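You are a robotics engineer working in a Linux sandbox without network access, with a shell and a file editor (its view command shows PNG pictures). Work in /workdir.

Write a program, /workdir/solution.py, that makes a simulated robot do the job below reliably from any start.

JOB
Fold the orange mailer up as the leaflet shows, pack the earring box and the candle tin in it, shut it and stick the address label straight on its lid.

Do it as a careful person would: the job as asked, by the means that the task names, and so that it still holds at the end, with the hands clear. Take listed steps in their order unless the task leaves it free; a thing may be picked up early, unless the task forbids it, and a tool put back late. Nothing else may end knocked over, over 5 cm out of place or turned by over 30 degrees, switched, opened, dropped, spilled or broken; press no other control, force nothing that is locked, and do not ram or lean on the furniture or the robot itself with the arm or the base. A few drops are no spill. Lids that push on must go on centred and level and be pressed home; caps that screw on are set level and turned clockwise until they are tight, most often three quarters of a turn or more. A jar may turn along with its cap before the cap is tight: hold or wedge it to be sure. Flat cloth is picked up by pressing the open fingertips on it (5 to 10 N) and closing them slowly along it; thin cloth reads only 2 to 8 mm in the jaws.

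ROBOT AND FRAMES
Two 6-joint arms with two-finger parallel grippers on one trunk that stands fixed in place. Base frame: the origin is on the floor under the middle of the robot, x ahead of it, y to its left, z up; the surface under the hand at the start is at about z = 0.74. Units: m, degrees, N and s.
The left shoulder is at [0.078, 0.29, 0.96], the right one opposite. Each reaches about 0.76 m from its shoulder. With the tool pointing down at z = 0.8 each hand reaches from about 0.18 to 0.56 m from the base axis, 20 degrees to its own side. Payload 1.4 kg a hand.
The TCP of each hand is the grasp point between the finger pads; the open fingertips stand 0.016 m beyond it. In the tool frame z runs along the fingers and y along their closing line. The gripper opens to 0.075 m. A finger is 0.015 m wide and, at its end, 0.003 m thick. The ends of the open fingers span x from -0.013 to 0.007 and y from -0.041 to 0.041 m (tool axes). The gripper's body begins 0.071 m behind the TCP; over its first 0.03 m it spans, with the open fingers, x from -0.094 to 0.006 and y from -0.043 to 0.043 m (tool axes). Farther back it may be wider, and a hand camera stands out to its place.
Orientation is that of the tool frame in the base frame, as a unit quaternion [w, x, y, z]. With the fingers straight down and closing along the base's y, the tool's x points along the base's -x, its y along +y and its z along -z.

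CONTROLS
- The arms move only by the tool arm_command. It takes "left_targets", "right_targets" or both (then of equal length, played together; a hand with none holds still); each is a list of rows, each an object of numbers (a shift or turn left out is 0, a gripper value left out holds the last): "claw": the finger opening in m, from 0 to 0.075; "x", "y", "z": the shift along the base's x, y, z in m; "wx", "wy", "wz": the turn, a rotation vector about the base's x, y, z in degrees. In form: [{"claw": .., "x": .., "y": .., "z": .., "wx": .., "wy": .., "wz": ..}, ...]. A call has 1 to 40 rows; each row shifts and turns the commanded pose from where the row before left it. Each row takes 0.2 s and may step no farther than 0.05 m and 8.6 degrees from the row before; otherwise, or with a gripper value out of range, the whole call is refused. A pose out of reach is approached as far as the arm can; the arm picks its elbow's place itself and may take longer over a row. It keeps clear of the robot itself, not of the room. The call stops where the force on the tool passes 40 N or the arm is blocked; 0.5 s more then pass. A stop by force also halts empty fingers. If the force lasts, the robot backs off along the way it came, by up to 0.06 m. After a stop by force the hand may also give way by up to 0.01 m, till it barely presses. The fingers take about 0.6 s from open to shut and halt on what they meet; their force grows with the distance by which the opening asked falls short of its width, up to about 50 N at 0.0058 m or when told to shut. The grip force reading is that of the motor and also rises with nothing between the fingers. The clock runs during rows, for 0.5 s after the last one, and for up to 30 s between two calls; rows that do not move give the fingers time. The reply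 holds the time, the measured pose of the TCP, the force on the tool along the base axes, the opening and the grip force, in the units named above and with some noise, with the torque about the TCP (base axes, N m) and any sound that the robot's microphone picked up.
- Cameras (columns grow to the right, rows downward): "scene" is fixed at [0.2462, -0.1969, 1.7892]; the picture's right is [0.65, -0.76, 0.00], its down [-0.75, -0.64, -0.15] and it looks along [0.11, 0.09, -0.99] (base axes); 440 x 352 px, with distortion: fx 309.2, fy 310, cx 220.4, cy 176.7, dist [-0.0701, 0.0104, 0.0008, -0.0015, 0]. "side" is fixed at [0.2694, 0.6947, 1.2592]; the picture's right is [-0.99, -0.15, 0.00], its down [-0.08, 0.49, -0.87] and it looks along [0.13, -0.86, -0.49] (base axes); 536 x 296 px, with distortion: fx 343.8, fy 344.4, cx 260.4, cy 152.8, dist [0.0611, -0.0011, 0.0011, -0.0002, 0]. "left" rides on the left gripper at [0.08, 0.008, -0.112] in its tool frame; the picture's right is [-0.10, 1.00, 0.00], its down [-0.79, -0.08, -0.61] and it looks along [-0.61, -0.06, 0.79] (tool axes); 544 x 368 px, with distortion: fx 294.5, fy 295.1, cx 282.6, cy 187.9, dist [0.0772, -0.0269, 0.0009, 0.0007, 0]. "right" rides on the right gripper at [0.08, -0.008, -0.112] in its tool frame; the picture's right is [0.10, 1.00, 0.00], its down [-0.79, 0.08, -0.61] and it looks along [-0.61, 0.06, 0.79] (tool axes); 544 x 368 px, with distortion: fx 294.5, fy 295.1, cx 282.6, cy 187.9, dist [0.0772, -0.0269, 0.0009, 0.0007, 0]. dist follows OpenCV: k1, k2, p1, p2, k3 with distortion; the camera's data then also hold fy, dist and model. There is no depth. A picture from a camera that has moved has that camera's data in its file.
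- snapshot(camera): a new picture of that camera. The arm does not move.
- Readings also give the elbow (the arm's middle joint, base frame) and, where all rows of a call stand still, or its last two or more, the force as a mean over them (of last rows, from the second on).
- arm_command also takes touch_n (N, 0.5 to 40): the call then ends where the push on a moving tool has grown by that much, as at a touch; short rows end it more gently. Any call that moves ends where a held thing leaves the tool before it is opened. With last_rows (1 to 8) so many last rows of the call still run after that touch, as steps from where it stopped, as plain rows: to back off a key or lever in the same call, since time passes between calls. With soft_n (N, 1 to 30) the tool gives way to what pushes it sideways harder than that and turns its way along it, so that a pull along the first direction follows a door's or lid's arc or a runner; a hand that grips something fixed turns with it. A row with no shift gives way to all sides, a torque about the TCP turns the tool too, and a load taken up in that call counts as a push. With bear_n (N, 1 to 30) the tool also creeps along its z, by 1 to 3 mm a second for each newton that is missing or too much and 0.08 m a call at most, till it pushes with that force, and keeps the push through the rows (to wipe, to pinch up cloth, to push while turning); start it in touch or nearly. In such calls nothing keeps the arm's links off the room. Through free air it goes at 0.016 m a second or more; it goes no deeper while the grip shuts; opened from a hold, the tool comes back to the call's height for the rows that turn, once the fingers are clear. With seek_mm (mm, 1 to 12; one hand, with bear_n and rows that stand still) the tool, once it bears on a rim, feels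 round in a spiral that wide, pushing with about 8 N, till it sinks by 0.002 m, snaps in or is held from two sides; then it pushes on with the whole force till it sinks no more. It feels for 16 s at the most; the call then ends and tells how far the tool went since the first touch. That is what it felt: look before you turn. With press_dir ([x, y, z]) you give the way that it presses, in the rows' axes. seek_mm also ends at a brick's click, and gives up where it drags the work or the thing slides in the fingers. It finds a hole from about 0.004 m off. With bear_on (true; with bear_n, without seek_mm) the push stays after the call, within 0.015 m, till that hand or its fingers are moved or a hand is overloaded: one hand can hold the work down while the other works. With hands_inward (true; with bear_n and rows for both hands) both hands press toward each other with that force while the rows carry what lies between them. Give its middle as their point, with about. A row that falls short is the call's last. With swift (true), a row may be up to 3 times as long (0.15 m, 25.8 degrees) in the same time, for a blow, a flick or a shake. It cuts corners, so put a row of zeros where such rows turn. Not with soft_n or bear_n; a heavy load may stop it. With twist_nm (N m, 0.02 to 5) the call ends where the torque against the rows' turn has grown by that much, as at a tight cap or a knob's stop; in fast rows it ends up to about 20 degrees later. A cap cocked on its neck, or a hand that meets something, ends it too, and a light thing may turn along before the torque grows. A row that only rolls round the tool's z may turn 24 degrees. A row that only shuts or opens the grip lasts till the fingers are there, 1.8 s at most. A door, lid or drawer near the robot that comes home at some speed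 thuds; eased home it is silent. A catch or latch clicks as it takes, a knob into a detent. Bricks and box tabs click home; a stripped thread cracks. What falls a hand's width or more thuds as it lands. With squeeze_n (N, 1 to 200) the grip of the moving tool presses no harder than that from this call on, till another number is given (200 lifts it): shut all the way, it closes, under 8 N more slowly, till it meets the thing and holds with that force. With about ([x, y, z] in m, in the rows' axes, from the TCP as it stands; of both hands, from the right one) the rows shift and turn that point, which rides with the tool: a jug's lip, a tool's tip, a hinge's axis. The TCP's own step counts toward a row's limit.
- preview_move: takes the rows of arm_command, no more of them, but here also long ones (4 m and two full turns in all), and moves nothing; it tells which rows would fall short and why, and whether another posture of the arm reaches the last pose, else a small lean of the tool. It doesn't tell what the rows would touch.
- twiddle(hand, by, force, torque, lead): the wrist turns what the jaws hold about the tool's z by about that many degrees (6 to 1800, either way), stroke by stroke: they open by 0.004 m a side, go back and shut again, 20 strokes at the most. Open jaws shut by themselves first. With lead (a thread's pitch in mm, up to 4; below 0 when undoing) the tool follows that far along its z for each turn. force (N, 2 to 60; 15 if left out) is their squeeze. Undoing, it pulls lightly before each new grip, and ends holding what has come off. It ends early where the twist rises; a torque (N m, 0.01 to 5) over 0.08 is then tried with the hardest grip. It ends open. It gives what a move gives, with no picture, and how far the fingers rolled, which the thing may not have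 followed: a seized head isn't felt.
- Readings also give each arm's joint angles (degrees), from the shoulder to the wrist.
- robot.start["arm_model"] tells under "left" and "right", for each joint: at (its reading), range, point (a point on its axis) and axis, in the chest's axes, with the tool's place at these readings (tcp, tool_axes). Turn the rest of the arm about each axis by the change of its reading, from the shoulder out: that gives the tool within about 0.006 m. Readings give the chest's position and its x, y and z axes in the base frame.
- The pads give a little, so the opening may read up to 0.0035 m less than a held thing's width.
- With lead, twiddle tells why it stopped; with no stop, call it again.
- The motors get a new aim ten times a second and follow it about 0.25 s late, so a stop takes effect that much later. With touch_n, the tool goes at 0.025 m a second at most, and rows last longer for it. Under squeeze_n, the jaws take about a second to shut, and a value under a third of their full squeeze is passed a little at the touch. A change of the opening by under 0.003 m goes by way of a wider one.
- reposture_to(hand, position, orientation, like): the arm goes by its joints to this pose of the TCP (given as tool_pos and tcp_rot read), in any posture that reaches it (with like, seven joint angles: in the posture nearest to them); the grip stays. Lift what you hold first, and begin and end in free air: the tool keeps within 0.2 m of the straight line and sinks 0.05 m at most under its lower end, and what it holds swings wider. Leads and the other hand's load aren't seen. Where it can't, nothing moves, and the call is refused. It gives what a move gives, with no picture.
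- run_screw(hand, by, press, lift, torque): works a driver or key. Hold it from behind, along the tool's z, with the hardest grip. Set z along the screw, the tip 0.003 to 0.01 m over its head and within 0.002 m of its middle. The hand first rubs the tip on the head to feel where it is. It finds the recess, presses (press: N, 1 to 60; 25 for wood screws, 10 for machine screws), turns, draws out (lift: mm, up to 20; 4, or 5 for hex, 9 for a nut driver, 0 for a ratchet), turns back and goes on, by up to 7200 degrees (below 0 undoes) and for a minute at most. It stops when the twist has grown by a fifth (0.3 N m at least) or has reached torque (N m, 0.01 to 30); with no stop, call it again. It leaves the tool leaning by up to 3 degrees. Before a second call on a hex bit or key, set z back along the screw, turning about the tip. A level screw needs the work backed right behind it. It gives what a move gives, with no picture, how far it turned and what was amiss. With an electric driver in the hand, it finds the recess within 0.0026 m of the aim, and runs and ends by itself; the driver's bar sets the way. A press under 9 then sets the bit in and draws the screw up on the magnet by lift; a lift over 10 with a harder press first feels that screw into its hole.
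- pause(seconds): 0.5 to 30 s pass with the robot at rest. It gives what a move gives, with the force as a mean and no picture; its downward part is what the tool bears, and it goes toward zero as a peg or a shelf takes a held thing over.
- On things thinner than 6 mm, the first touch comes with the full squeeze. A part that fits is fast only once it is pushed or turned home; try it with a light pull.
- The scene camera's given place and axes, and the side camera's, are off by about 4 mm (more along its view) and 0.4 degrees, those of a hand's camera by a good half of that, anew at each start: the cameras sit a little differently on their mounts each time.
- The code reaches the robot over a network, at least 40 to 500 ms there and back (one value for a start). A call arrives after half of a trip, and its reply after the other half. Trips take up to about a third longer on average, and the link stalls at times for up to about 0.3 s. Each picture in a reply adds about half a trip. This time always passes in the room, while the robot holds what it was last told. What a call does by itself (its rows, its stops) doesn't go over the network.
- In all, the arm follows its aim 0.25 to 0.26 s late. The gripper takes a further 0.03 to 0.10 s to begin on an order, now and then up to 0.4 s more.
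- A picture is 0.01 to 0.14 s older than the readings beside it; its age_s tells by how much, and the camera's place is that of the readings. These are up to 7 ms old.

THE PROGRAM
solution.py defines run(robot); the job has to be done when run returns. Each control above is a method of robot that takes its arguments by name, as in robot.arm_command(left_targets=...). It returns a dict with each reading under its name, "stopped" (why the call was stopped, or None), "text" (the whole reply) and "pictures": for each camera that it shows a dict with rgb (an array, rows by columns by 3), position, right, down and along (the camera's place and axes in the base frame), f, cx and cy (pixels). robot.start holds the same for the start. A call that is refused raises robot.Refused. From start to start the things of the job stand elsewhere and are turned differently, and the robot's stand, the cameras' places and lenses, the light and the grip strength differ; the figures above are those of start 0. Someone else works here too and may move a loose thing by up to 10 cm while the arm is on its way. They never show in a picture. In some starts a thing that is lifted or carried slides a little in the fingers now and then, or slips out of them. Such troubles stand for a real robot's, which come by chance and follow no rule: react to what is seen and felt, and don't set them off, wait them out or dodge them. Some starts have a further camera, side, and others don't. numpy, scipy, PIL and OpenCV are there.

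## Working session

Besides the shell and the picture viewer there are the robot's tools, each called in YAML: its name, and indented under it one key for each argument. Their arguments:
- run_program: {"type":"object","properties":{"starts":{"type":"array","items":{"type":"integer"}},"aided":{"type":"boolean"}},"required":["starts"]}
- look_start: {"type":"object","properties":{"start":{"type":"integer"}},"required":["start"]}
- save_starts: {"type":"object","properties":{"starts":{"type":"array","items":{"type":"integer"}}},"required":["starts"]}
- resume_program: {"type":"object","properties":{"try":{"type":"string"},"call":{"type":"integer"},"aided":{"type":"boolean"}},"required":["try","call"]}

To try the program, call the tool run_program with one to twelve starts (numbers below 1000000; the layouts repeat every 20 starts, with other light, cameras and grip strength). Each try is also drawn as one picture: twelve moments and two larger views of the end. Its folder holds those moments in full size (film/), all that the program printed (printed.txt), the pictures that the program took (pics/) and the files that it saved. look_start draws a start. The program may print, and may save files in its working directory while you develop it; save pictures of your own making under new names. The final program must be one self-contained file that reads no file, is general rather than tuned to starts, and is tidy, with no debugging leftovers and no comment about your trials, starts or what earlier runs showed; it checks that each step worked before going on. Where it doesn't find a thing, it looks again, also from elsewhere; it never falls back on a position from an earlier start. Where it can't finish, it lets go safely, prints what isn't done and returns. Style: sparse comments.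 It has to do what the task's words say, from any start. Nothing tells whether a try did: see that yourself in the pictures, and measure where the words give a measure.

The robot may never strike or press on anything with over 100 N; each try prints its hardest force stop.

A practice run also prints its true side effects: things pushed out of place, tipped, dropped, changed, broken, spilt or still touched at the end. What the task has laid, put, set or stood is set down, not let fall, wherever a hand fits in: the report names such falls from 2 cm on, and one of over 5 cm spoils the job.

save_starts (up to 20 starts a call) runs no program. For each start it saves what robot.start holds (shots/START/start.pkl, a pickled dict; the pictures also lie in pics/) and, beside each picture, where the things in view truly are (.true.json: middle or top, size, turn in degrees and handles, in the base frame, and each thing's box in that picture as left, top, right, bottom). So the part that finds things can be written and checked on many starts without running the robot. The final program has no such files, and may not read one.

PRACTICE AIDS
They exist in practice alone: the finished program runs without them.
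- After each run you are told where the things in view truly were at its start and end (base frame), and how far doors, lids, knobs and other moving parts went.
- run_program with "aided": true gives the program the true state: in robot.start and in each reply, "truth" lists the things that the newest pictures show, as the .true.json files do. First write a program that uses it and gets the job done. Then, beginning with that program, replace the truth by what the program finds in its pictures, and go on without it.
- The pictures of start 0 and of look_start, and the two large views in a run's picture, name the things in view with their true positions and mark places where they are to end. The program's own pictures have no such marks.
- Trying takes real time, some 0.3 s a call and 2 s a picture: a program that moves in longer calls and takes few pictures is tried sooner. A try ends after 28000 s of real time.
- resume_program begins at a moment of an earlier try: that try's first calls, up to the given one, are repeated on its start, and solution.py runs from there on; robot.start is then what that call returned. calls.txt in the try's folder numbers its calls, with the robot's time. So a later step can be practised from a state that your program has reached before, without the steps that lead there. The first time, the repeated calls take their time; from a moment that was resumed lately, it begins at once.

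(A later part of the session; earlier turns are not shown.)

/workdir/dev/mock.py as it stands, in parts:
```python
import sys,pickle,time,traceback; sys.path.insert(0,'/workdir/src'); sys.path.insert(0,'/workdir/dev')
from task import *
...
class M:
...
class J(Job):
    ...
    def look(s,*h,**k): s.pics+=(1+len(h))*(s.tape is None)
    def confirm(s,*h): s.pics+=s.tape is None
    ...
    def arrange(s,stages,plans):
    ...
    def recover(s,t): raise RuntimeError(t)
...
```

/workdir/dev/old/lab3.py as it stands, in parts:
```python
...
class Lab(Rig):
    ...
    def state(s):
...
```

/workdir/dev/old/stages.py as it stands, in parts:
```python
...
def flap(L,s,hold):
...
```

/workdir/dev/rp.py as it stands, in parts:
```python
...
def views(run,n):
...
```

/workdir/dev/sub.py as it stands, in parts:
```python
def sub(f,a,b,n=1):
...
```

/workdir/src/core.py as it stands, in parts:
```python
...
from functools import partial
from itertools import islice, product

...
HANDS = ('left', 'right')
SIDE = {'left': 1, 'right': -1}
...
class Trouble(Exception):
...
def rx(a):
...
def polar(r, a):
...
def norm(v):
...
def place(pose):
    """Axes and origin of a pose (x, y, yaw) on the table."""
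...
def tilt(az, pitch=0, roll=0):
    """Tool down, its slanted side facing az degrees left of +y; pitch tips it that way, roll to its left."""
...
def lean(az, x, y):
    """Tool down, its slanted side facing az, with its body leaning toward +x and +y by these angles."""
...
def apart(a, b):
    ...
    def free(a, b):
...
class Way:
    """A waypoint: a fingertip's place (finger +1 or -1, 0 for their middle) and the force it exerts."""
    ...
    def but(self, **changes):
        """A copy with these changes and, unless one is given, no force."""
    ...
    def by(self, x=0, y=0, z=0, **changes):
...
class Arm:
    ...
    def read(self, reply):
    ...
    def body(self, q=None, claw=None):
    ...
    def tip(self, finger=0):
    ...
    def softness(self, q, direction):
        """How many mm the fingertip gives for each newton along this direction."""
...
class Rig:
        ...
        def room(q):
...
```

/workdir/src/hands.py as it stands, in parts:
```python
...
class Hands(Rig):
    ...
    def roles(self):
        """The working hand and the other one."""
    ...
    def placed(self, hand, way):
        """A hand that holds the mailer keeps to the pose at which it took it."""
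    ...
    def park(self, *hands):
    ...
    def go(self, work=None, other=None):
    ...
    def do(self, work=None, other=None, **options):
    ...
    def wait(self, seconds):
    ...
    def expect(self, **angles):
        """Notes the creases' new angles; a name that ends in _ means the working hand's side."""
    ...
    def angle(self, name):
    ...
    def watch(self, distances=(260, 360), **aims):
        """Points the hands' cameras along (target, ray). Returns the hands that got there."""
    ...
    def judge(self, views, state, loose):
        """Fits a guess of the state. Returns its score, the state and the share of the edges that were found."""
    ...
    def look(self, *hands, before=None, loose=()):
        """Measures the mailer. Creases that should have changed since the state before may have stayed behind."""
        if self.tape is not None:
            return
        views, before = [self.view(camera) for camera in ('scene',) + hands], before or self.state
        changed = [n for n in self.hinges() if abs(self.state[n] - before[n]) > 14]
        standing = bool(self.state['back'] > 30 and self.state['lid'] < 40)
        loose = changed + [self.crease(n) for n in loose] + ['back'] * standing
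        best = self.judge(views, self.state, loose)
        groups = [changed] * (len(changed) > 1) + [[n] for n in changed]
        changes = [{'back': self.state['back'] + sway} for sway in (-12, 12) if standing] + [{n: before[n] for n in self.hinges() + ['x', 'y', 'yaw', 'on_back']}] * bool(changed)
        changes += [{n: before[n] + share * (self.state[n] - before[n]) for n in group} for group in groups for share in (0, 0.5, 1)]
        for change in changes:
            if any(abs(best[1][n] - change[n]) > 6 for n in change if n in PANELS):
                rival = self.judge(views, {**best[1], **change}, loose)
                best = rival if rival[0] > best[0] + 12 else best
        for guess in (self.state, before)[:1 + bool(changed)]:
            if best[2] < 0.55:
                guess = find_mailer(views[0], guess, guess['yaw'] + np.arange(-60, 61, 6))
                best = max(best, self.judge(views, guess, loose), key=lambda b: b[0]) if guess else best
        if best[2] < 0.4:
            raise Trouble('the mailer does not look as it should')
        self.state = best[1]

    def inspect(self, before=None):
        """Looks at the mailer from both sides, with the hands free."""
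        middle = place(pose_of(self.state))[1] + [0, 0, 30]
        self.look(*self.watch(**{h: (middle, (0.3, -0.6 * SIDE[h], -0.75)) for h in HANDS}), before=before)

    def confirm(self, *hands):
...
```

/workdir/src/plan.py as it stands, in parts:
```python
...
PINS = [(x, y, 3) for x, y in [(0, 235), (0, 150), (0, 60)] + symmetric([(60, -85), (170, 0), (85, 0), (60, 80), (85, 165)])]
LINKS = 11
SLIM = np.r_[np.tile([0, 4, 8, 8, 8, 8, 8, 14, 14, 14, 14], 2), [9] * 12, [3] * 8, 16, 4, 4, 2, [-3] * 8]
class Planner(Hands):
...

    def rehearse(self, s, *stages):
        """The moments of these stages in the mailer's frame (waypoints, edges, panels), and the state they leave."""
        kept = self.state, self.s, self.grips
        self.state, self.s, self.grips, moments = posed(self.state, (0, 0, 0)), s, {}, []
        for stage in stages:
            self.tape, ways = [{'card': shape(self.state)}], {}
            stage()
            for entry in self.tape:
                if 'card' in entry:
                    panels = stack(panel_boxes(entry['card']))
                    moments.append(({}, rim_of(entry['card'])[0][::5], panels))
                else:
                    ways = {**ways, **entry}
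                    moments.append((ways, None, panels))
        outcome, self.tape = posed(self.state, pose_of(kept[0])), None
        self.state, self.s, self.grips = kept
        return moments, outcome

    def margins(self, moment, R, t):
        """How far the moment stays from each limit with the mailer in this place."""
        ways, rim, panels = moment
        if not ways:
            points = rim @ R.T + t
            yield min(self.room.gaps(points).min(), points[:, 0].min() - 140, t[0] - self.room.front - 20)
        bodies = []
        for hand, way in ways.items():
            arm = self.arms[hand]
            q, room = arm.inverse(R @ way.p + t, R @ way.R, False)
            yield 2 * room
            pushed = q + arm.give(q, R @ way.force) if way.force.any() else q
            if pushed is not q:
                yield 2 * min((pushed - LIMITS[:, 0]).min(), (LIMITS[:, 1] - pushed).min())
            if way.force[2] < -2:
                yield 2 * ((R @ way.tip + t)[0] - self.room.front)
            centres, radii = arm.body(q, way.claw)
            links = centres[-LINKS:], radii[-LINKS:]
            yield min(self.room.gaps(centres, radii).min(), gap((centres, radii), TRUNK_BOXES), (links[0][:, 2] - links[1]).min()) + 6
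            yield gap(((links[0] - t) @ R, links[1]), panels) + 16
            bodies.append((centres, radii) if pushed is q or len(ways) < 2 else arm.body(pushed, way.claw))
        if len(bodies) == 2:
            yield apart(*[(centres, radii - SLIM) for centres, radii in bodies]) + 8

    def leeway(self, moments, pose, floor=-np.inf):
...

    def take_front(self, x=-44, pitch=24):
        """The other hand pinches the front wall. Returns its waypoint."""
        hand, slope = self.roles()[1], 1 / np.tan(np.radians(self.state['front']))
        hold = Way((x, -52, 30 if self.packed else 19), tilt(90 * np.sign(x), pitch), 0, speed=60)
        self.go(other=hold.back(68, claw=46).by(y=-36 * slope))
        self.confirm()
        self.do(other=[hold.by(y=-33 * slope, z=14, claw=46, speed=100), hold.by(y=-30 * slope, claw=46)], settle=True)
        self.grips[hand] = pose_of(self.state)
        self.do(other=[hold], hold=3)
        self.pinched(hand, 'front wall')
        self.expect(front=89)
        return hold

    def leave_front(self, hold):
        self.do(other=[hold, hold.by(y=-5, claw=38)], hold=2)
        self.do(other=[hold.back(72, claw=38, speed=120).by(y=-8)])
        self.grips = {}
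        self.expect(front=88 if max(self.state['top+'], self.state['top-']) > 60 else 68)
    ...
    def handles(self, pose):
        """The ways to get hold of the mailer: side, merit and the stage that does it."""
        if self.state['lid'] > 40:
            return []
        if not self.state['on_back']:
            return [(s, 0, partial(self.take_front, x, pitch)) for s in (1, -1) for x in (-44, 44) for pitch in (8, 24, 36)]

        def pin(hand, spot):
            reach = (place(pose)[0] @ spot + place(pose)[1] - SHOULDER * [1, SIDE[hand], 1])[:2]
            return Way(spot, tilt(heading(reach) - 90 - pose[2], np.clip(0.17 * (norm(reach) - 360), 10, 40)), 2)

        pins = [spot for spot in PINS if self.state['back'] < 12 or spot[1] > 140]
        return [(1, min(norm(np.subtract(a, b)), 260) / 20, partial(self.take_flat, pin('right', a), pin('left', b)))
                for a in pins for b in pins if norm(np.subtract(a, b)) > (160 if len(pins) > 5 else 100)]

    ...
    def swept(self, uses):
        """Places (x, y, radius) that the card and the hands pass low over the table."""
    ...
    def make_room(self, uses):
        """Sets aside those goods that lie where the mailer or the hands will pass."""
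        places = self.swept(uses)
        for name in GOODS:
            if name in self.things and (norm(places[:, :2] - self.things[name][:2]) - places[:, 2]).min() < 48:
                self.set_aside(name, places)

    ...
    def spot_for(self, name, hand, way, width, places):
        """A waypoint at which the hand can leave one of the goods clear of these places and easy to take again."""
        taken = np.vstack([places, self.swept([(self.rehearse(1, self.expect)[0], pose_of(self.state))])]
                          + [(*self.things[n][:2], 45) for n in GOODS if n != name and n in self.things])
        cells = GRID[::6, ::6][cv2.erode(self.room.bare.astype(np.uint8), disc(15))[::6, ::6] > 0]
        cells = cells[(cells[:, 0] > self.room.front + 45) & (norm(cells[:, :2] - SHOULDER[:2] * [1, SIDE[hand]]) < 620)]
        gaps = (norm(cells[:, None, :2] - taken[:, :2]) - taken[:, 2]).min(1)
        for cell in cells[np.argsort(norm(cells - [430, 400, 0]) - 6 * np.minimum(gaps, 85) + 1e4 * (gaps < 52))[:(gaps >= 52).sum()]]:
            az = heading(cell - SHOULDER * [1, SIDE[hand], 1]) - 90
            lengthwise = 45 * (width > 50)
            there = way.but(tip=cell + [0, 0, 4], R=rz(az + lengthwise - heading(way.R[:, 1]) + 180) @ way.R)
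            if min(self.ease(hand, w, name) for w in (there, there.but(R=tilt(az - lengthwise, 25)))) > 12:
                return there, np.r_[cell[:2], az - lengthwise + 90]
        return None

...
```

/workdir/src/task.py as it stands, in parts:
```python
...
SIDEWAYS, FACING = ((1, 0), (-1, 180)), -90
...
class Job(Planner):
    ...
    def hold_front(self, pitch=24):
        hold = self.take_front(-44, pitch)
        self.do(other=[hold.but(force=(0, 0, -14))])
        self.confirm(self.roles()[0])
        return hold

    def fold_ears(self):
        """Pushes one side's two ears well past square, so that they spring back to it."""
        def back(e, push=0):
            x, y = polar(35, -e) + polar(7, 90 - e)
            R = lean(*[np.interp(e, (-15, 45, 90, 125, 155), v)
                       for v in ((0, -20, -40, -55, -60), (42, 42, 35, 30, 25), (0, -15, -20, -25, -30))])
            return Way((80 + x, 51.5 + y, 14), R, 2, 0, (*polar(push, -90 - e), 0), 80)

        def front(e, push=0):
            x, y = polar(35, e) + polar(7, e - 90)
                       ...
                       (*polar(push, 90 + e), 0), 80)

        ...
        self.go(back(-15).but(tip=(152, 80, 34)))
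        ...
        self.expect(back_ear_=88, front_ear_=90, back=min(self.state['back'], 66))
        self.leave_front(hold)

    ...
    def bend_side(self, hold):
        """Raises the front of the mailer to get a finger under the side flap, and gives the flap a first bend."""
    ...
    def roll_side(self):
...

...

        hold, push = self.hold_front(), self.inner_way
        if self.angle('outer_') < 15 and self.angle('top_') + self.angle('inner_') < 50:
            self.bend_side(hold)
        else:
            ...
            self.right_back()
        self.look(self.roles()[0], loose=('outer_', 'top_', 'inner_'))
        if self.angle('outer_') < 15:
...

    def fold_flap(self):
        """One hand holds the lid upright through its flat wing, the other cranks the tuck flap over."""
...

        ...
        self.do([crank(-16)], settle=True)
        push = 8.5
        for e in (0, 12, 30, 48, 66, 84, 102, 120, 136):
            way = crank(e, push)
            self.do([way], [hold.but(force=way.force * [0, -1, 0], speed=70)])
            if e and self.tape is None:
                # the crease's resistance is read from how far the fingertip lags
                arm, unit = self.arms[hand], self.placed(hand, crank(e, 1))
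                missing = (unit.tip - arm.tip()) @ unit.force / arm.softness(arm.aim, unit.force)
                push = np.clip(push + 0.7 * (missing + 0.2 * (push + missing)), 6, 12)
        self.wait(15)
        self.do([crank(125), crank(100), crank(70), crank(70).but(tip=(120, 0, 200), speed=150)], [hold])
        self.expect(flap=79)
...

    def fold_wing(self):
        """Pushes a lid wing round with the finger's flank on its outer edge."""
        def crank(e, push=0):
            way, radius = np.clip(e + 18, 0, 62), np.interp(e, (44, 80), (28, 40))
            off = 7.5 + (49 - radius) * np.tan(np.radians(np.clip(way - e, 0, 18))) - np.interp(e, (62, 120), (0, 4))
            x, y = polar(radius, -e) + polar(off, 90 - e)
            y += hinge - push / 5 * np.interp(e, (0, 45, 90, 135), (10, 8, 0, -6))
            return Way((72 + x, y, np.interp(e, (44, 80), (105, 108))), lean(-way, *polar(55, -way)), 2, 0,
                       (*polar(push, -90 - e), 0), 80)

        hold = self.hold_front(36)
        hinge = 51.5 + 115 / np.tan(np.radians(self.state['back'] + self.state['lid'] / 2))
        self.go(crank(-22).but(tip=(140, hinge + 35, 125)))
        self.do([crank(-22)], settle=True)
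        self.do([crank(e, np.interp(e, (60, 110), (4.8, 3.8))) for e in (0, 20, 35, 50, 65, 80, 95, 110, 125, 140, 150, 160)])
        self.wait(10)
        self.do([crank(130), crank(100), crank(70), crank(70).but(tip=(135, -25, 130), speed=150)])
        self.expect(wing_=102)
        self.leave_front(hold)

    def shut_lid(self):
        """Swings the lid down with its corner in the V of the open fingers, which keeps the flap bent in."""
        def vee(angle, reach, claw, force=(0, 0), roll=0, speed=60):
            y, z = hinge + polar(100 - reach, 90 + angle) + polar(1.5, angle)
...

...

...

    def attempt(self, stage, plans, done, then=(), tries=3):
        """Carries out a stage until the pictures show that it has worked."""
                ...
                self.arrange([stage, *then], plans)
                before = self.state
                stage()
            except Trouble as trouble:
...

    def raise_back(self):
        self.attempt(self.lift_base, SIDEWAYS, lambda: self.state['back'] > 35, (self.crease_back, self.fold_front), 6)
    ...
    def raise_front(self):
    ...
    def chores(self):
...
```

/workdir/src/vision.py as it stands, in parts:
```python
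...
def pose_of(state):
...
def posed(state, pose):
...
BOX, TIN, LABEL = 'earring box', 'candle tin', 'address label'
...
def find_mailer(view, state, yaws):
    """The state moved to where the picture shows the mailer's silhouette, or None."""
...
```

View /workdir/v/a.png

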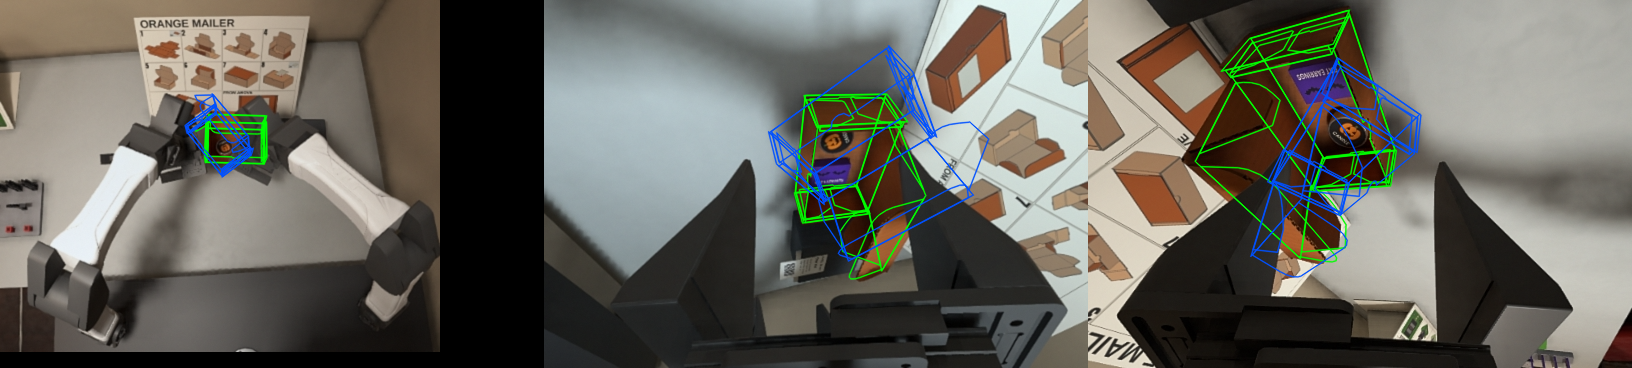

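View /workdir/v/b.png

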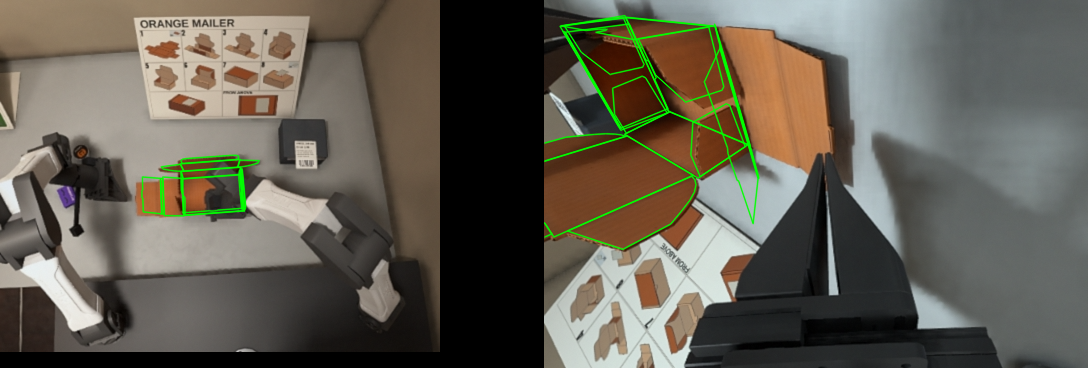

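```bash
cd /workdir; cat dev/sub.py; cat > /tmp/e.py <<'E'
import sys; sys.path.insert(0,'/workdir/dev')
from sub import sub
# looking
sub('hands','''        for guess in (self.state, before)[:1 + bool(changed)]:
            if best[2] < 0.55:
                guess = find_mailer(views[0], guess, guess['yaw'] + np.arange(-60, 61, 6))
                best = max(best, self.judge(views, guess, loose), key=lambda b: b[0]) if guess else best
''','''        guesses = [self.state] + [before] * bool(changed) + [dict(self.state, on_back=not self.state['on_back'])] * standing
        for view, guess in product(views, guesses):
            if best[2] < 0.55 and (guess := find_mailer(view, guess, guess['yaw'] + np.arange(-60, 61, 6))):
                best = max(best, self.judge(views, guess, loose), key=lambda b: b[0])
''')
sub('hands','''        """Looks at the mailer from both sides, with the hands free."""
        middle = place(pose_of(self.state))[1] + [0, 0, 30]
        self.look(*self.watch(**{h: (middle, (0.3, -0.6 * SIDE[h], -0.75)) for h in HANDS}), before=before)
''','''        """Looks at the mailer from both sides. Where that fails, it is sought from above and looked at from elsewhere."""
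        for ahead, inward in ((0.3, 0.6), (0.6, 0.3), (0, 0.4)):
            middle = place(pose_of(self.state))[1] + [0, 0, 30]
            try:
                return self.look(*self.watch(**{h: (middle, (ahead, -inward * SIDE[h], -0.75)) for h in HANDS}), before=before)
            except Trouble as trouble:
                self.recover(trouble)
            self.park(*HANDS)
            view = self.view('scene')
            guesses = [find_mailer(view, dict(self.state, on_back=flag), range(-180, 180, 6)) for flag in (False, True)]
            self.state = max(filter(None, guesses), key=lambda guess: self.judge([view], guess, ())[0], default=self.state)
        raise Trouble('the mailer has been lost from sight')
''')
# planning
sub('plan','''            bodies.append((centres, radii) if pushed is q or len(ways) < 2 else arm.body(pushed, way.claw))
        if len(bodies) == 2:
            yield apart(*[(centres, radii - SLIM) for centres, radii in bodies]) + 8
''','''            postures.append([(joints, arm.sg, way.claw) for joints in (q, pushed)[:1 + (pushed is not q)]])
        # the robot keeps its arms apart by their commanded postures
        for pair in product(*postures) if len(ways) == 2 else ():
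            yield apart(*[(centres, radii - SLIM) for centres, radii in starmap(spheres, pair)]) + 5
''')
sub('plan','''        bodies = []
        for hand, way in ways.items():''','''        postures = []
        for hand, way in ways.items():''')
sub('core','islice, product','islice, product, starmap')
sub('plan','''    def take_front(self, x=-44, pitch=24):
        """The other hand pinches the front wall. Returns its waypoint."""
        hand, slope = self.roles()[1], 1 / np.tan(np.radians(self.state['front']))
        hold = Way((x, -52, 30 if self.packed else 19), tilt(90 * np.sign(x), pitch), 0, speed=60)
        self.go(other=hold.back(68, claw=46).by(y=-36 * slope))
        self.confirm()
        self.do(other=[hold.by(y=-33 * slope, z=14, claw=46, speed=100), hold.by(y=-30 * slope, claw=46)], settle=True)
        self.grips[hand] = pose_of(self.state)
        self.do(other=[hold], hold=3)
''','''    def front_ways(self, end, pitch):
        """The hold on the front wall near one of its ends, and the open hand over it, clear of side wall and tuck flap."""
        z, slant = 32 if self.packed else 19, np.tan(np.radians(pitch))
        hold = Way((end * min(44, 61 - (66 - z) * slant), -52, z), tilt(90 * end, pitch), 0, speed=60)
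        overhung = self.state['flap'] > 30
        return hold, hold.but(tip=(hold.tip[0] + 25 * end * slant, -52, 80), R=rx(14 * overhung) @ hold.R, claw=46 - 12 * overhung)

    def take_front(self, end=-1, pitch=24):
        """The other hand pinches the front wall. Returns its waypoint."""
        (hold, over), hand = self.front_ways(end, pitch), self.roles()[1]
        slope = np.tan(np.radians(90 - self.state['front'])) * (self.state['front'] < 80)
        self.go(other=over.by(y=-36 * slope))
        self.confirm()
        self.do(other=[over.but(tip=hold.tip + (0, -33 * slope, 14), speed=80), over.but(tip=hold.tip + (0, -30 * slope, 0))], settle=True)
        self.grips[hand] = pose_of(self.state)
        self.do(other=[hold.but(claw=over.claw / 2), hold][self.state['flap'] < 30:], hold=3)
''')
sub('plan','''        self.expect(front=89)
        return hold

    def leave_front(self, hold):
        self.do(other=[hold, hold.by(y=-5, claw=38)], hold=2)
        self.do(other=[hold.back(72, claw=38, speed=120).by(y=-8)])
''','''        self.expect(front=89)
        return hold, over

    def leave_front(self, hold, over):
        self.do(other=[hold, hold.by(y=-5, claw=over.claw - 8)], hold=2)
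        self.do(other=[over.but(tip=hold.tip + (0, -6, 14), claw=over.claw - 8), over.by(y=-8, z=5, claw=over.claw - 8, speed=120)])
''')
sub('plan','''partial(self.take_front, x, pitch)) for s in (1, -1) for x in (-44, 44) for pitch in (8, 24, 36)]''','''partial(self.take_front, end, pitch)) for s in (1, -1) for end in (-1, 1) for pitch in (8, 24, 36)]''')
sub('plan','''            self.leave_front(hold)''','''            self.leave_front(*hold)''')
sub('plan','''LINKS = 11''','''WORKPLACE = np.array([(400, 0, 150), (400, 110, 110), (400, -110, 110), (520, 70, 75), (520, -70, 75)])
LINKS = 11''')
sub('plan','''        places = self.swept(uses)
''','''        places = np.vstack([self.swept(uses), WORKPLACE[:len(WORKPLACE) * (self.state['back'] < 5)]])
''')
sub('plan','''taken = np.vstack([places, self.swept(''','''taken = np.vstack([places, WORKPLACE, self.swept(''')
# task
sub('task','''        hold = self.take_front(-44, pitch)
        self.do(other=[hold.but(force=(0, 0, -14))])
        self.confirm(self.roles()[0])
        return hold
''','''        hold, over = self.take_front(-1, pitch)
        self.do(other=[hold.but(force=(0, 0, -14))])
        self.confirm(self.roles()[0])
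        return hold, over
''')
import re
t=open('/workdir/src/task.py').read().replace('self.leave_front(hold)','self.leave_front(*hold)').replace('self.bend_side(hold)','self.bend_side(hold[0])'); open('/workdir/src/task.py','w').write(t)
sub('task','''        if self.angle('outer_') < 15 and''','''        before = self.state
        if self.angle('outer_') < 15 and''')
sub('task','''loose=('outer_', 'top_', 'inner_'))''','''before=before, loose=('outer_', 'top_', 'inner_'))''')
sub('task','''        push = 8.5
        for e in (0, 12, 30, 48, 66, 84, 102, 120, 136):
            way = crank(e, push)
            self.do([way], [hold.but(force=way.force * [0, -1, 0], speed=70)])
            if e and self.tape is None:
                # the crease's resistance is read from how far the fingertip lags
                arm, unit = self.arms[hand], self.placed(hand, crank(e, 1))
                missing = (unit.tip - arm.tip()) @ unit.force / arm.softness(arm.aim, unit.force)
                push = np.clip(push + 0.7 * (missing + 0.2 * (push + missing)), 6, 12)
        self.wait(15)
''','''        push = 8.5
        for e in (0, 12, 30, 48, 66, 84, 102, 120, 136):
            way = crank(e, push)
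            self.do([way], [hold.but(force=way.force * [0, -1, 0], speed=70)])
            push = np.clip(self.needed(way), 6, 12) if e else push
        self.wait(15)
''')
sub('task','''    def fold_flap(self):''','''    def needed(self, way):
        """The force that a crease calls for, read from how far the fingertip lags behind this waypoint."""
        hand, push = self.roles()[0], norm(way.force)
        if self.tape is not None:
            return push
        arm, way = self.arms[hand], self.placed(hand, way)
        missing = (way.tip - arm.tip()) @ way.force / push / arm.softness(arm.aim, way.force / push)
        return push + 0.7 * (missing + 0.2 * (push + missing))

    def fold_flap(self):''')
a=t.index('    def fold_wing'); b=t.index('    def shut_lid')
sub('task',t[a:b],'''    def fold_wing(self):
        """Cranks a lid wing round with the fingertip near its outer edge; the lid sways with the push."""
        def crank(e, push=0):
            way = np.clip(e - 8, -4, 62)
            x, y = polar(39, -e) + polar(np.interp(e - way, (0, 50, 95), (8, 6, 1)), 90 - e)
            y += np.interp(e, (0, 20, 80, 135), (rest, 47, 47, 58)) if push else rest
            return Way((72 + x, y, 112), lean(-way, *polar(55, -way)), 2, 0, (*polar(push, -90 - e), 0), 80)

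        hold = self.hold_front(36)
        rest, start = 51.5 + 115 / np.tan(np.radians(self.state['back'] + self.state['lid'] / 2)), self.angle('wing_') - 22
        self.go(crank(start).back(55))
        self.do([crank(start)], settle=True)
        push = 5.5
        for e in (0, 20, 40, 60, 80, 100, 120, 140, 160):
            if e > start + 12:
                self.do([crank(e - 10, push * (e > 0)), crank(e, push)])
                push = np.clip(0.92 * self.needed(crank(e, push)), 4, 8) if e > start + 32 else push
        self.wait(10)
        self.do([crank(130), crank(100), crank(70), crank(70).but(tip=(135, -25, 130), speed=150)])
        self.expect(wing_=98, back=85)
        self.leave_front(*hold)

''')
a=t.index('    def attempt'); b=t.index('    def raise_back')
sub('task',t[a:b],'''    def attempt(self, stage, plans, done, then=(), tries=4):
        """Carries out a stage until the pictures show that it has worked."""
        while tries > 0:
            if self.state['on_back'] and plans is not SIDEWAYS:
                self.raise_front()
            before, tries = None, tries - 1
            try:
                self.arrange([stage, *then], plans)
                before = self.state
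                stage()
            except Trouble as trouble:
                self.recover(trouble)
                if isinstance(trouble, Moved):
                    tries += 0.6
                elif before:
                    self.state = posed(self.rehearse(self.s, stage, state=before)[1], pose_of(self.state))
            self.inspect(before)
            if before and done():
                return
        raise Trouble('the mailer has not taken the fold')

''')
sub('plan','''    def rehearse(self, s, *stages):''','''    def rehearse(self, s, *stages, state=None):''')
sub('plan','''posed(self.state, (0, 0, 0)), s, {}, []''','''posed(state or self.state, (0, 0, 0)), s, {}, []''')
E
python /tmp/e.py; grep -n "hand, holder" src/task.py; cat dev/mock.py | head -70
```

```text
def sub(f,a,b,n=1):
    f='/workdir/src/'+f if '/' not in f else f
    s=open(f).read(); assert s.count(a)>=1,(f,a); open(f,'w').write(s.replace(a,b) if n==0 else s.replace(a,b,n))
267:        (hand, holder), hold = self.roles(), Way((-42, 53, 120), tilt(90, -50), 0, speed=60)
import sys,pickle,time,traceback; sys.path.insert(0,'/workdir/src'); sys.path.insert(0,'/workdir/dev')
from task import *
import plan,tools,hands
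np.set_printoptions(suppress=True,precision=0,linewidth=200)
class M:
    class Refused(Exception): pass
    def __init__(s,d): s.start=d; s.P={h:[*Arm(h,d).seen,75] for h in HANDS}; s.t=0; s.n=0; s.w=2.2
    def reply(s):
        r={'stopped':None,'text':'click'}; s.n+=1
        for h,(p,R,c) in s.P.items():
            x,y,z,w=Rotation.from_matrix(R).as_quat(); r.update({h+'_tool_pos':(p+TABLE)/1000,h+'_tcp_rot':[w,x,y,z],h+'_opening':max(c,s.w)/1000})
        return r
    def arm_command(s,**k):
        for h in HANDS:
            for r in k.get(h+'_targets',()):
                p,R,c=s.P[h]; s.P[h]=[p+1000*np.array([r['x'],r['y'],r['z']]),turn([r['wx'],r['wy'],r['wz']])@R,r['claw']*1000]
                q,room=solve(*s.P[h][:2],SIDE[h])
                if min(room,(q-LIMITS[:,0]).min(),(LIMITS[:,1]-q).min())<0: s.bad=getattr(s,'bad',0)+1
        s.t+=.2*max(len(k.get(h+'_targets',())) for h in HANDS)+.8
        return s.reply()
    def pause(s,seconds): s.t+=seconds; return s.reply()
class J(Job):
    def survey(s):
        n=s.n; T=tools.truth(n); P=lambda k:np.array([*np.array(T[k]['centre'][:2])*1000,T[k]['yaw']])
        s.state=posed(FLAT,P('orange mailer')); s.things={k:P(k) for k in (BOX,TIN,LABEL)}
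        pic=s.robot.start['pictures']['scene']
        s.room=Room([View(pic,*camera_of(pic),[a.body() for a in s.arms.values()],(1,1))],[],s.state,s.things)
        s.room.front=FRONT.get(n,s.room.front); s.fly(PARK)
        s.out('room',s.room.front,s.room.right,pose_of(s.state))
    def out(s,*a):
        if V: print('   ',*a)
    def look(s,*h,**k): s.pics+=(1+len(h))*(s.tape is None)
    def confirm(s,*h): s.pics+=s.tape is None
    def view(s,*a): s.pics+=1
    def check_label(s): pass
    def settle(s,*a,**k): pass
    def seek(s,name,views=()):
        if name not in s.things: s.things[name]=np.r_[s.last[:2],0]
    def pick(s,name,hand,way,width):
        plan.find=lambda *a:(s.things[name],2); pw=s.play_ways
        def f(p,**k):
            if k.get('squeeze_n')==20: s.robot.w=width
            pw(p,**k)
        s.play_ways=f; s.out('pick',name,s.things[name],hand,round(s.ease(hand,way,name))); Job.pick(s,name,hand,way,width); del s.play_ways; s.moves+='p'
    def put(s,name,hand,way): s.out('put',way.tip); Job.put(s,name,hand,way); s.robot.w=2.2; s.last=way.tip
    def shove(s,path):
        Job.shove(s,path); s.out('shove',path[0],'->',pose_of(s.state),'of',path[-1]); s.moves+='s'
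    def why(s,moments,pose):
        R,t=place(pose); r=min((m,k,j) for k,mo in enumerate(moments) for j,m in enumerate(s.margins(mo,R,t)))
        return '%.0f #%d.%d/%d %s'%(*r,len(moments),{h[0]:w.tip.round().astype(int).tolist() for h,w in moments[r[1]][0].items()} if r[0]<ENOUGH else '')
    def arrange(s,stages,plans):
        try: Job.arrange(s,stages,plans)
        finally:
            m=s.rehearse(s.s,*stages)[0]; l=s.leeway(list(m),pose_of(s.state)); s.moves+='%.0f '%l
            s.out('at',pose_of(s.state),'s',s.s,s.why(m,pose_of(s.state)))
    def play_ways(s,p,settle=False,**k): Job.play_ways(s,p,**k)
    def recover(s,t): raise RuntimeError(t)
FRONT={}
V='-v' in sys.argv
if __name__=='__main__':
  for n in [int(a) for a in sys.argv[1:] if a.isdigit()]:
    m=M(pickle.load(open(f'/workdir/shots/{n}/start.pkl','rb'))); j=J(m); j.n=n; j.pics=0; j.moves=''; t0=time.process_time()
    try:
        for name,f in j.chores():
            if V: print(name)
            f()
    except RuntimeError as e: print('FAIL',name,e)
    print(n,'front %d'%j.room.front,j.moves,'| t %.0f calls %d pics %d cpu %.0f bad %d'%(m.t,m.n,j.pics,time.process_time()-t0,getattr(m,'bad',0)),flush=True)Traceback (most recent call last):
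  File "/tmp/e.py", line 4, in <module>
    sub('hands','''        for guess in (self.state, before)[:1 + bool(changed)]:
    ~~~^^^^^^^^^^^^^^^^^^^^^^^^^^^^^^^^^^^^^^^^^^^^^^^^^^^^^^^^^^^^^^^^^^^^^^^^^^
                if best[2] < 0.55:
                ^^^^^^^^^^^^^^^^^^
    ...<5 lines>...
                    best = max(best, self.judge(views, guess, loose), key=lambda b: b[0])
                    ^^^^^^^^^^^^^^^^^^^^^^^^^^^^^^^^^^^^^^^^^^^^^^^^^^^^^^^^^^^^^^^^^^^^^
    ''')
    ^^^^
  File "/workdir/dev/sub.py", line 3, in sub
    s=open(f).read(); assert s.count(a)>=1,(f,a); open(f,'w').write(s.replace(a,b) if n==0 else s.replace(a,b,n))
      ~~~~^^^
FileNotFoundError: [Errno 2] No such file or directory: '/workdir/src/hands'
```

```bash
cd /workdir; sed -i "s#f='/workdir/src/'+f if '/' not in f else f#f='/workdir/src/'+f+('' if f.endswith('.py') else '.py') if '/' not in f else f#" dev/sub.py; python /tmp/e.py; python - <<'E'
import sys; sys.path.insert(0,'/workdir/dev')
from sub import sub
sub('task',"(hand, holder), hold = self.roles(), Way((-42, 53, 120)","(hand, holder), hold = self.roles(), Way((-42, 53, 120)")
E
(OMP_NUM_THREADS=1 python dev/mock.py 0 1 2 3 4 5 6 7 8 9 > /tmp/m1 2>&1 &  OMP_NUM_THREADS=1 python dev/mock.py 10 11 12 13 14 15 16 17 18 19 > /tmp/m2 2>&1; wait); cat /tmp/m1 /tmp/m2
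```

```text
0 front 207 pps30 30 30 s21 21 s28 22 30 30 30 p30 p22 30 s30 s30 30  | t 772 calls 323 pics 103 cpu 12 bad 0
1 front 324 pss30 30 30 s20 s22 s12 s30 30 30 30 p30 ps29 s23 s30 s17 17  | t 832 calls 358 pics 123 cpu 17 bad 0
2 front 264 s25 28 28 s21 s22 17 15 30 30 p30 p30 p16 22 s25 28 28  | t 733 calls 305 pics 98 cpu 12 bad 0
3 front 168 ps30 30 30 s21 21 25 23 30 30 30 p30 p21 29 25 s30 30  | t 719 calls 294 pics 94 cpu 10 bad 0
4 front 327 ppss30 30 30 s21 21 25 23 30 30 30 p30 p21 29 25 s29 29  | t 748 calls 312 pics 100 cpu 10 bad 0
5 front 171 ps30 30 30 s21 s22 s27 s30 30 30 30 p30 ps30 30 s30 25 25  | t 774 calls 329 pics 110 cpu 11 bad 0
6 front 207 pps30 30 30 s22 s21 s20 20 30 30 27 p27 ps30 30 s30 s30 30  | t 793 calls 341 pics 111 cpu 14 bad 0
7 front 219 pps30 30 30 s21 21 15 23 30 30 30 p30 p21 29 25 s30 30  | t 739 calls 306 pics 95 cpu 11 bad 0
8 front 261 pps30 30 30 s21 21 25 23 30 30 30 p30 p21 29 25 28 28  | t 717 calls 296 pics 91 cpu 8 bad 0
9 front 363 ps30 30 30 s22 22 s28 27 30 30 27 pp27 p18 27 s28 27 27  | t 751 calls 312 pics 99 cpu 8 bad 0
10 front 258 pps30 30 30 ss22 p23 s14 19 28 30 24 p24 ps30 30 s26 s30 30  | t 822 calls 351 pics 112 cpu 17 bad 0
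11 front 180 ps24 25 25 sp22 22 s9 29 22 30 23 p23 ps30 s28 s26 s22 22  | t 815 calls 343 pics 110 cpu 21 bad 0
12 front 216 ps30 30 30 s21 21 25 23 30 30 p30 p30 p21 29 25 s17 17  | t 734 calls 307 pics 95 cpu 13 bad 0
13 front 273 ps30 30 30 s21 22 s23 s30 30 30 30 p30 ps30 30 s30 27 27  | t 761 calls 321 pics 106 cpu 13 bad 0
14 front 258 s30 30 30 s21 21 18 15 30 30 30 p30 p18 s29 25 28 28  | t 706 calls 285 pics 93 cpu 9 bad 0
15 front 210 s30 30 30 s22 s22 s15 s30 30 30 p30 p30 ps30 30 s30 20 20  | t 792 calls 333 pics 110 cpu 15 bad 0
16 front 168 s20 25 20 s19 s22 s11 s30 30 30 30 p30 ps30 30 s29 s22 22  | t 800 calls 333 pics 113 cpu 16 bad 0
17 front 258 pps30 30 30 s21 22 s26 23 30 30 29 p29 p16 30 s25 s30 30  | t 762 calls 322 pics 103 cpu 11 bad 0
18 front 321 ps30 30 30 s21 21 25 23 30 30 30 p30 p21 29 25 28 28  | t 706 calls 287 pics 90 cpu 6 bad 0
19 front 210 pps30 30 30 ps11 s24 s-1 s30 30 30 30 p30 ps28 28 s27 27 27  | t 831 calls 350 pics 112 cpu 14 bad 0
```

```bash
cd /workdir; OMP_NUM_THREADS=1 python dev/mock.py 19 11 16 -v | grep -A4 -E "room|right ears|right side wall$|left side wall$" | grep -v "^--" | cut -c1-170; python dev/build.py 15 "{17:('066',13),11:('066',13),12:('066',13),10:('066',13)}"; grep "^== 13" runs/066_start1[0127]/log.txt
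```

```text
    room 210.0 -429.0 [467.  64.  93.]
raising the back wall
    pick earring box [ 345.  287. -114.] left 30
    put [564. 438.   4.]
    pick candle tin [ 440.  401. -119.] left 30
the right ears
    pick candle tin [330. 456.  30.] left 30
    put [582. 546.   4.]
    shove [400. 220. 190.] -> [400. 220. 270.] of [400. 220. 270.]
    at [400. 220. 270.] s 1 11 #22.6/44 {'l': [-40, -52, 19], 'r': [155, -75, 37]}
the right side wall
    shove [400. 160. 270.] -> [420.  40. 260.] of [420.  40. 260.]
    at [420.  40. 260.] s 1 -1 #14.7/56 {'l': [-40, -52, 19], 'r': [175, -30, 62]}
the left side wall
    shove [420.  40. 260.] -> [480.  80. 280.] of [480.  80. 280.]
    at [480.  80. 280.] s -1 31 #3.2/46 
locking the right side wall
    at [480.  80. 280.] s 1 53 #3.2/8 
locking the left side wall
    at [480.  80. 280.] s -1 53 #3.2/8 
packing the earring box
    at [480.  80. 280.] s -1 32 #4.2/5 
    pick earring box [564. 438.  15.] left 30
    room 180.0 -281.0 [ 372.  114. -136.]
raising the back wall
    pick earring box [343. 383.  75.] left 30
    put [636. 348.   4.]
    shove [ 372.  114. -136.] -> [ 380.  180. -160.] of [ 380.  180. -160.]
the right ears
    shove [ 380.  180. -160.] -> [420. 160. -90.] of [420. 160. -90.]
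    pick candle tin [485. 355. 147.] left 17
    put [582. 564.   4.]
    at [420. 160. -90.] s 1 22 #17.10/44 
the right side wall
    shove [420. 160. -90.] -> [380. 200. -90.] of [380. 200. -90.]
    at [380. 200. -90.] s 1 9 #43.11/56 {'l': [-40, -52, 19], 'r': [79, 37, 14]}
the left side wall
    at [380. 200. -90.] s -1 29 #19.5/46 
locking the right side wall
    at [380. 200. -90.] s 1 22 #6.0/8 
locking the left side wall
    at [380. 200. -90.] s -1 60 #3.2/8 
packing the earring box
    at [380. 200. -90.] s -1 23 #4.2/5 
    pick earring box [636. 348.   5.] left 8
    room 168.0 -471.0 [362.  62. 117.]
raising the back wall
    shove [362.  62. 117.] -> [380. -20.  20.] of [380. -20.  20.]
    at [380. -20.  20.] s 1 20 #0.0/74 
creasing the back wall
the right ears
    shove [380. -20.  20.] -> [ 500.   80. -100.] of [ 500.   80. -100.]
    at [ 500.   80. -100.] s 1 19 #9.6/44 
the left ears
    shove [ 500.   80. -100.] -> [420.  20. -90.] of [420.  20. -90.]
the right side wall
    shove [420.  20. -90.] -> [ 460.   80. -100.] of [ 460.   80. -100.]
    at [ 460.   80. -100.] s 1 11 #31.6/56 {'l': [-40, -52, 19], 'r': [179, 34, 45]}
the left side wall
    shove [ 460.   80. -100.] -> [480. -20. -90.] of [480. -20. -90.]
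    at [480. -20. -90.] s -1 32 #3.2/46 
locking the right side wall
    at [480. -20. -90.] s 1 53 #3.2/8 
locking the left side wall
    at [480. -20. -90.] s -1 53 #0.0/8 
packing the earring box
    at [480. -20. -90.] s -1 31 #4.2/5 
    pick earring box [ 428.  333. -140.] left -40
2191 lines
runs/066_start10/log.txt:== 13 the right lid wing call 391 t 721 cpu 34
runs/066_start11/log.txt:== 13 the right lid wing call 522 t 861 cpu 48
runs/066_start12/log.txt:== 13 the right lid wing call 488 t 992 cpu 43
runs/066_start17/log.txt:== 13 the right lid wing call 431 t 737 cpu 38
```

resume_program:
  try: "066_start17"
  call: 431
  aided: true

```text
start 17: the program ran to its end; ended at 738 s after 0 calls; force stops 0; side effects: none; picture: runs/067_start17/film.png
truly, at the start (base frame, m): orange mailer middle [0.376, -0.01, 0.741], turned -97.0 degrees; earring box middle [0.351, 0.301, 0.748], turned -130.0 degrees; orange mailer inside top [0.38, -0.011, 0.743], turned -97.0 degrees; candle tin middle [0.451, 0.268, 0.748], turned -139.0 degrees; address label middle [0.388, -0.325, 0.815], turned -88.0 degrees; orange mailer right front ear middle [0.285, -0.102, 0.741], turned to -0.0 degrees (shut 90.0, open 0.0); orange mailer front wall middle [0.296, 0.0, 0.741], turned to 0.0 degrees (shut 90.0, open 0.0); orange mailer right outer wall middle [0.362, -0.122, 0.741], turned to -0.0 degrees (shut 90.0, open 0.0); orange mailer right wall top middle [0.358, -0.154, 0.741], turned to -0.0 degrees (shut 90.0, open 0.0); orange mailer right inner wall middle [0.354, -0.185, 0.741], turned to -0.0 degrees (shut 90.0, open 0.0); orange mailer left inner wall middle [0.398, 0.165, 0.741], turned to -0.0 degrees (shut 90.0, open 0.0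); orange mailer left wall top middle [0.394, 0.134, 0.741], turned to -0.0 degrees (shut 90.0, open 0.0); orange mailer left front ear middle [0.31, 0.101, 0.741], turned to -0.0 degrees (shut 90.0, open 0.0); orange mailer left outer wall middle [0.39, 0.102, 0.741], turned to -0.0 degrees (shut 90.0, open 0.0); orange mailer right back ear middle [0.442, -0.121, 0.741], turned to 0.0 degrees (shut 90.0, open 0.0); orange mailer back wall middle [0.456, -0.02, 0.741], turned to -0.0 degrees (shut 90.0, open 0.0)
truly, at the end (base frame, m): orange mailer middle [0.441, 0.043, 0.741], turned -89.0 degrees; earring box middle [0.44, 0.012, 0.751], turned -178.0 degrees; orange mailer inside top [0.445, 0.043, 0.743], turned -89.0 degrees; candle tin middle [0.441, 0.069, 0.751], turned -150.0 degrees; address label middle [0.388, -0.325, 0.815], turned -88.0 degrees; orange mailer left lid wing middle [0.495, 0.137, 0.849], turned to 0.3 degrees (shut 90.0, open 0.0); orange mailer left wall top middle [0.439, 0.123, 0.799], turned to 93.1 degrees (shut 90.0, open 0.0); orange mailer tuck flap middle [0.472, 0.044, 0.905], turned to 75.5 degrees (shut 90.0, open 0.0); orange mailer right lid wing middle [0.499, -0.049, 0.849], turned to 1.2 degrees (shut 90.0, open 0.0); orange mailer right wall top middle [0.442, -0.037, 0.799], turned to 91.7 degrees (shut 90.0, open 0.0); orange mailer left front ear middle [0.41, 0.123, 0.769], turned to 89.4 degrees (shut 90.0, open 0.0); orange mailer left outer wall middle [0.439, 0.127, 0.771], turned to 89.5 degrees (shut 90.0, open 0.0); orange mailer left inner wall middle [0.439, 0.12, 0.771], turned to 86.2 degrees (shut 90.0, open 0.0); orange mailer right front ear middle [0.413, -0.037, 0.769], turned to 89.4 degrees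 (shut 90.0, open 0.0); orange mailer lid middle [0.497, 0.044, 0.849], turned to 5.9 degrees (shut 90.0, open 0.0); orange mailer right outer wall middle [0.443, -0.04, 0.771], turned to 89.5 degrees (shut 90.0, open 0.0)
truly, parts that move: orange mailer right front ear turns from 90 (shut) to 0 (open) degrees: -0 at the start, -0 to 162.6 on the way, 89.4 at the end; orange mailer front wall turns from 90 (shut) to 0 (open) degrees: 0 at the start, 0 to 106.6 on the way, 89.5 at the end; orange mailer right outer wall turns from 90 (shut) to 0 (open) degrees: -0 at the start, -0.3 to 90.4 on the way, 89.5 at the end; orange mailer right wall top turns from 90 (shut) to 0 (open) degrees: -0 at the start, -0 to 91.8 on the way, 91.7 at the end; orange mailer right inner wall turns from 90 (shut) to 0 (open) degrees: -0 at the start, -0 to 109.3 on the way, 87.6 at the end; orange mailer left inner wall turns from 90 (shut) to 0 (open) degrees: -0 at the start, -0 to 109.3 on the way, 86.2 at the end; orange mailer left wall top turns from 90 (shut) to 0 (open) degrees: -0 at the start, -0 to 93.4 on the way, 93.1 at the end; orange mailer left front ear turns from 90 (shut) to 0 (open) degrees: -0 at the start, -0 to 161.9 on the way, 89.4 at the end
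CRASH at the right lid wing
```

```bash
cd /workdir; tail -12 runs/067_start17/log.txt
```

```text
  File "solution.py", line 1332, in rehearse
    stage()
    ~~~~~^^
  File "solution.py", line 1921, in fold_wing
    hold = self.hold_front(36)
  File "solution.py", line 1704, in hold_front
    hold, over = self.take_front(-1, pitch)
                 ~~~~~~~~~~~~~~~^^^^^^^^^^^
  File "solution.py", line 1446, in take_front
    self.do(other=[hold.but(claw=over.claw / 2), hold][self.state['flap'] < 30:], hold=3)
                  ~~~~~~~~~~~~~~~~~~~~~~~~~~~~~~~~~~~~^^^^^^^^^^^^^^^^^^^^^^^^^^
TypeError: slice indices must be integers or None or have an __index__ method
```

```bash
cd /workdir; python - <<'E'
import sys; sys.path.insert(0,'/workdir/dev')
from sub import sub
sub('plan',"self.do(other=[hold.but(claw=over.claw / 2), hold][self.state['flap'] < 30:], hold=3)","self.do(other=[hold], hold=3)")
sub('plan',"min(44, 61 - (66 - z) * slant)","min(44, 64 - (66 - z) * slant)")
E
python dev/build.py 15 "{17:('066',13),11:('066',13),12:('066',13),10:('066',13)}"; cat > /tmp/b.py <<'E'
import sys; sys.path.insert(0,'/workdir/dev')
from mock import *
n=int(sys.argv[1]); m=M(pickle.load(open(f'/workdir/shots/{n}/start.pkl','rb'))); j=J(m); j.n=n; j.pics=0; j.moves=''
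for name,f in j.chores()[:6]: f()
print(j.things[LABEL],j.room.right)
mom=j.rehearse(1,j.roll_side)[0]
for yaw in (-110,-100,-90,-80,-70):
    print(yaw)
    for x in range(340,501,40):
        row=[]
        for y in range(-20,221,40):
            R,t=place((x,y,yaw)); r=min((m,k,i) for k,mo in enumerate(mom) for i,m in enumerate(j.margins(mo,R,t))); row.append('%4.0f#%2d.%-2d'%r)
        print(x,*row)
E
OMP_NUM_THREADS=1 python /tmp/b.py 19
```

```text
2191 lines
[ 467. -214.  -97.] -429.0
-110
340  -19# 8.4   -19# 8.4   -19# 8.4   -19# 8.4   -19# 8.4   -19# 8.4   -19# 8.4 
380  -11#43.8    -8#39.8    -3#18.6    -8#10.5   -11#10.5   -11#43.11  -14#43.11
420  -11#43.8   -11#43.8    -3#12.7    -8# 9.4   -11# 9.4   -11# 9.4   -11#43.11
460  -13#38.8    -1#39.8    -6#11.5    -8# 9.4   -11# 9.4   -11# 9.4   -43#49.5 
500  -19#37.8   -11# 9.4   -11# 9.4   -11# 9.4   -11# 9.4   -12#49.5   -80#49.5 
-100
340  -11#43.8   -10#49.6   -10#49.6   -10#49.6   -10#49.6   -11# 9.4   -10#49.6 
380  -11#43.8   -11#43.8    -3#18.6    -8#10.5   -11#10.5   -11# 9.4    -2#43.11
420  -15#37.8   -11#43.8    -3#13.7    -8# 9.4   -11# 9.4   -11# 9.4    -0#43.11
460  -19#37.8   -11# 9.4   -11# 9.4   -11# 9.4   -11# 9.4   -12#23.5   -41#23.5 
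500  -39#22.5   -32#23.5   -37#23.5   -48#23.5   -65#23.5   -87#23.5  -114#23.5 
-90
340  -11#43.8   -11#43.8    -3#18.6    -8#10.5   -11#10.5   -11# 9.4    -2# 9.4 
380  -11#43.8   -11#43.8    -3#18.6    -8# 9.4   -11# 9.4   -11# 9.4    -7#23.5 
420  -19#39.8   -16#38.8   -11# 9.4   -11# 9.4   -21#23.5   -47#23.5   -79#23.5 
460  -75#22.5   -70#22.5   -70#22.5   -78#23.5   -97#23.5  -122#23.5  -151#23.5 
500 -155#22.5  -149#22.5  -150#22.5  -156#23.5  -174#23.5  -197#23.5  -224#23.5 
-80
340  -11#43.8   -11# 9.4    -5# 9.4    -8# 9.4   -11# 9.4   -11# 9.4   -47#23.5 
380  -24#22.5   -23#22.5   -28#22.5   -39#22.5   -55#22.5   -83#23.5  -117#23.5 
420 -103#22.5  -102#22.5  -107#22.5  -117#22.5  -132#22.5  -156#23.5  -188#23.5 
460 -182#22.5  -182#22.5  -186#22.5  -196#22.5  -210#22.5  -230#23.5  -261#23.5 
500 -262#22.5  -261#22.5  -266#22.5  -275#22.5  -288#22.5  -306#22.5  -334#23.5 
-70
340  -42#22.5   -47#22.5   -59#22.5   -75#22.5   -97#22.5  -124#22.5  -156#23.5 
380 -121#22.5  -127#22.5  -137#22.5  -153#22.5  -173#22.5  -198#22.5  -228#22.5 
420 -201#22.5  -206#22.5  -216#22.5  -230#22.5  -250#22.5  -273#22.5  -301#22.5 
460 -280#22.5  -285#22.5  -294#22.5  -308#22.5  -326#22.5  -349#22.5  -376#22.5 
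500 -360#22.5  -364#22.5  -373#22.5  -386#22.5  -404#22.5  -425#22.5  -450#22.5 
```

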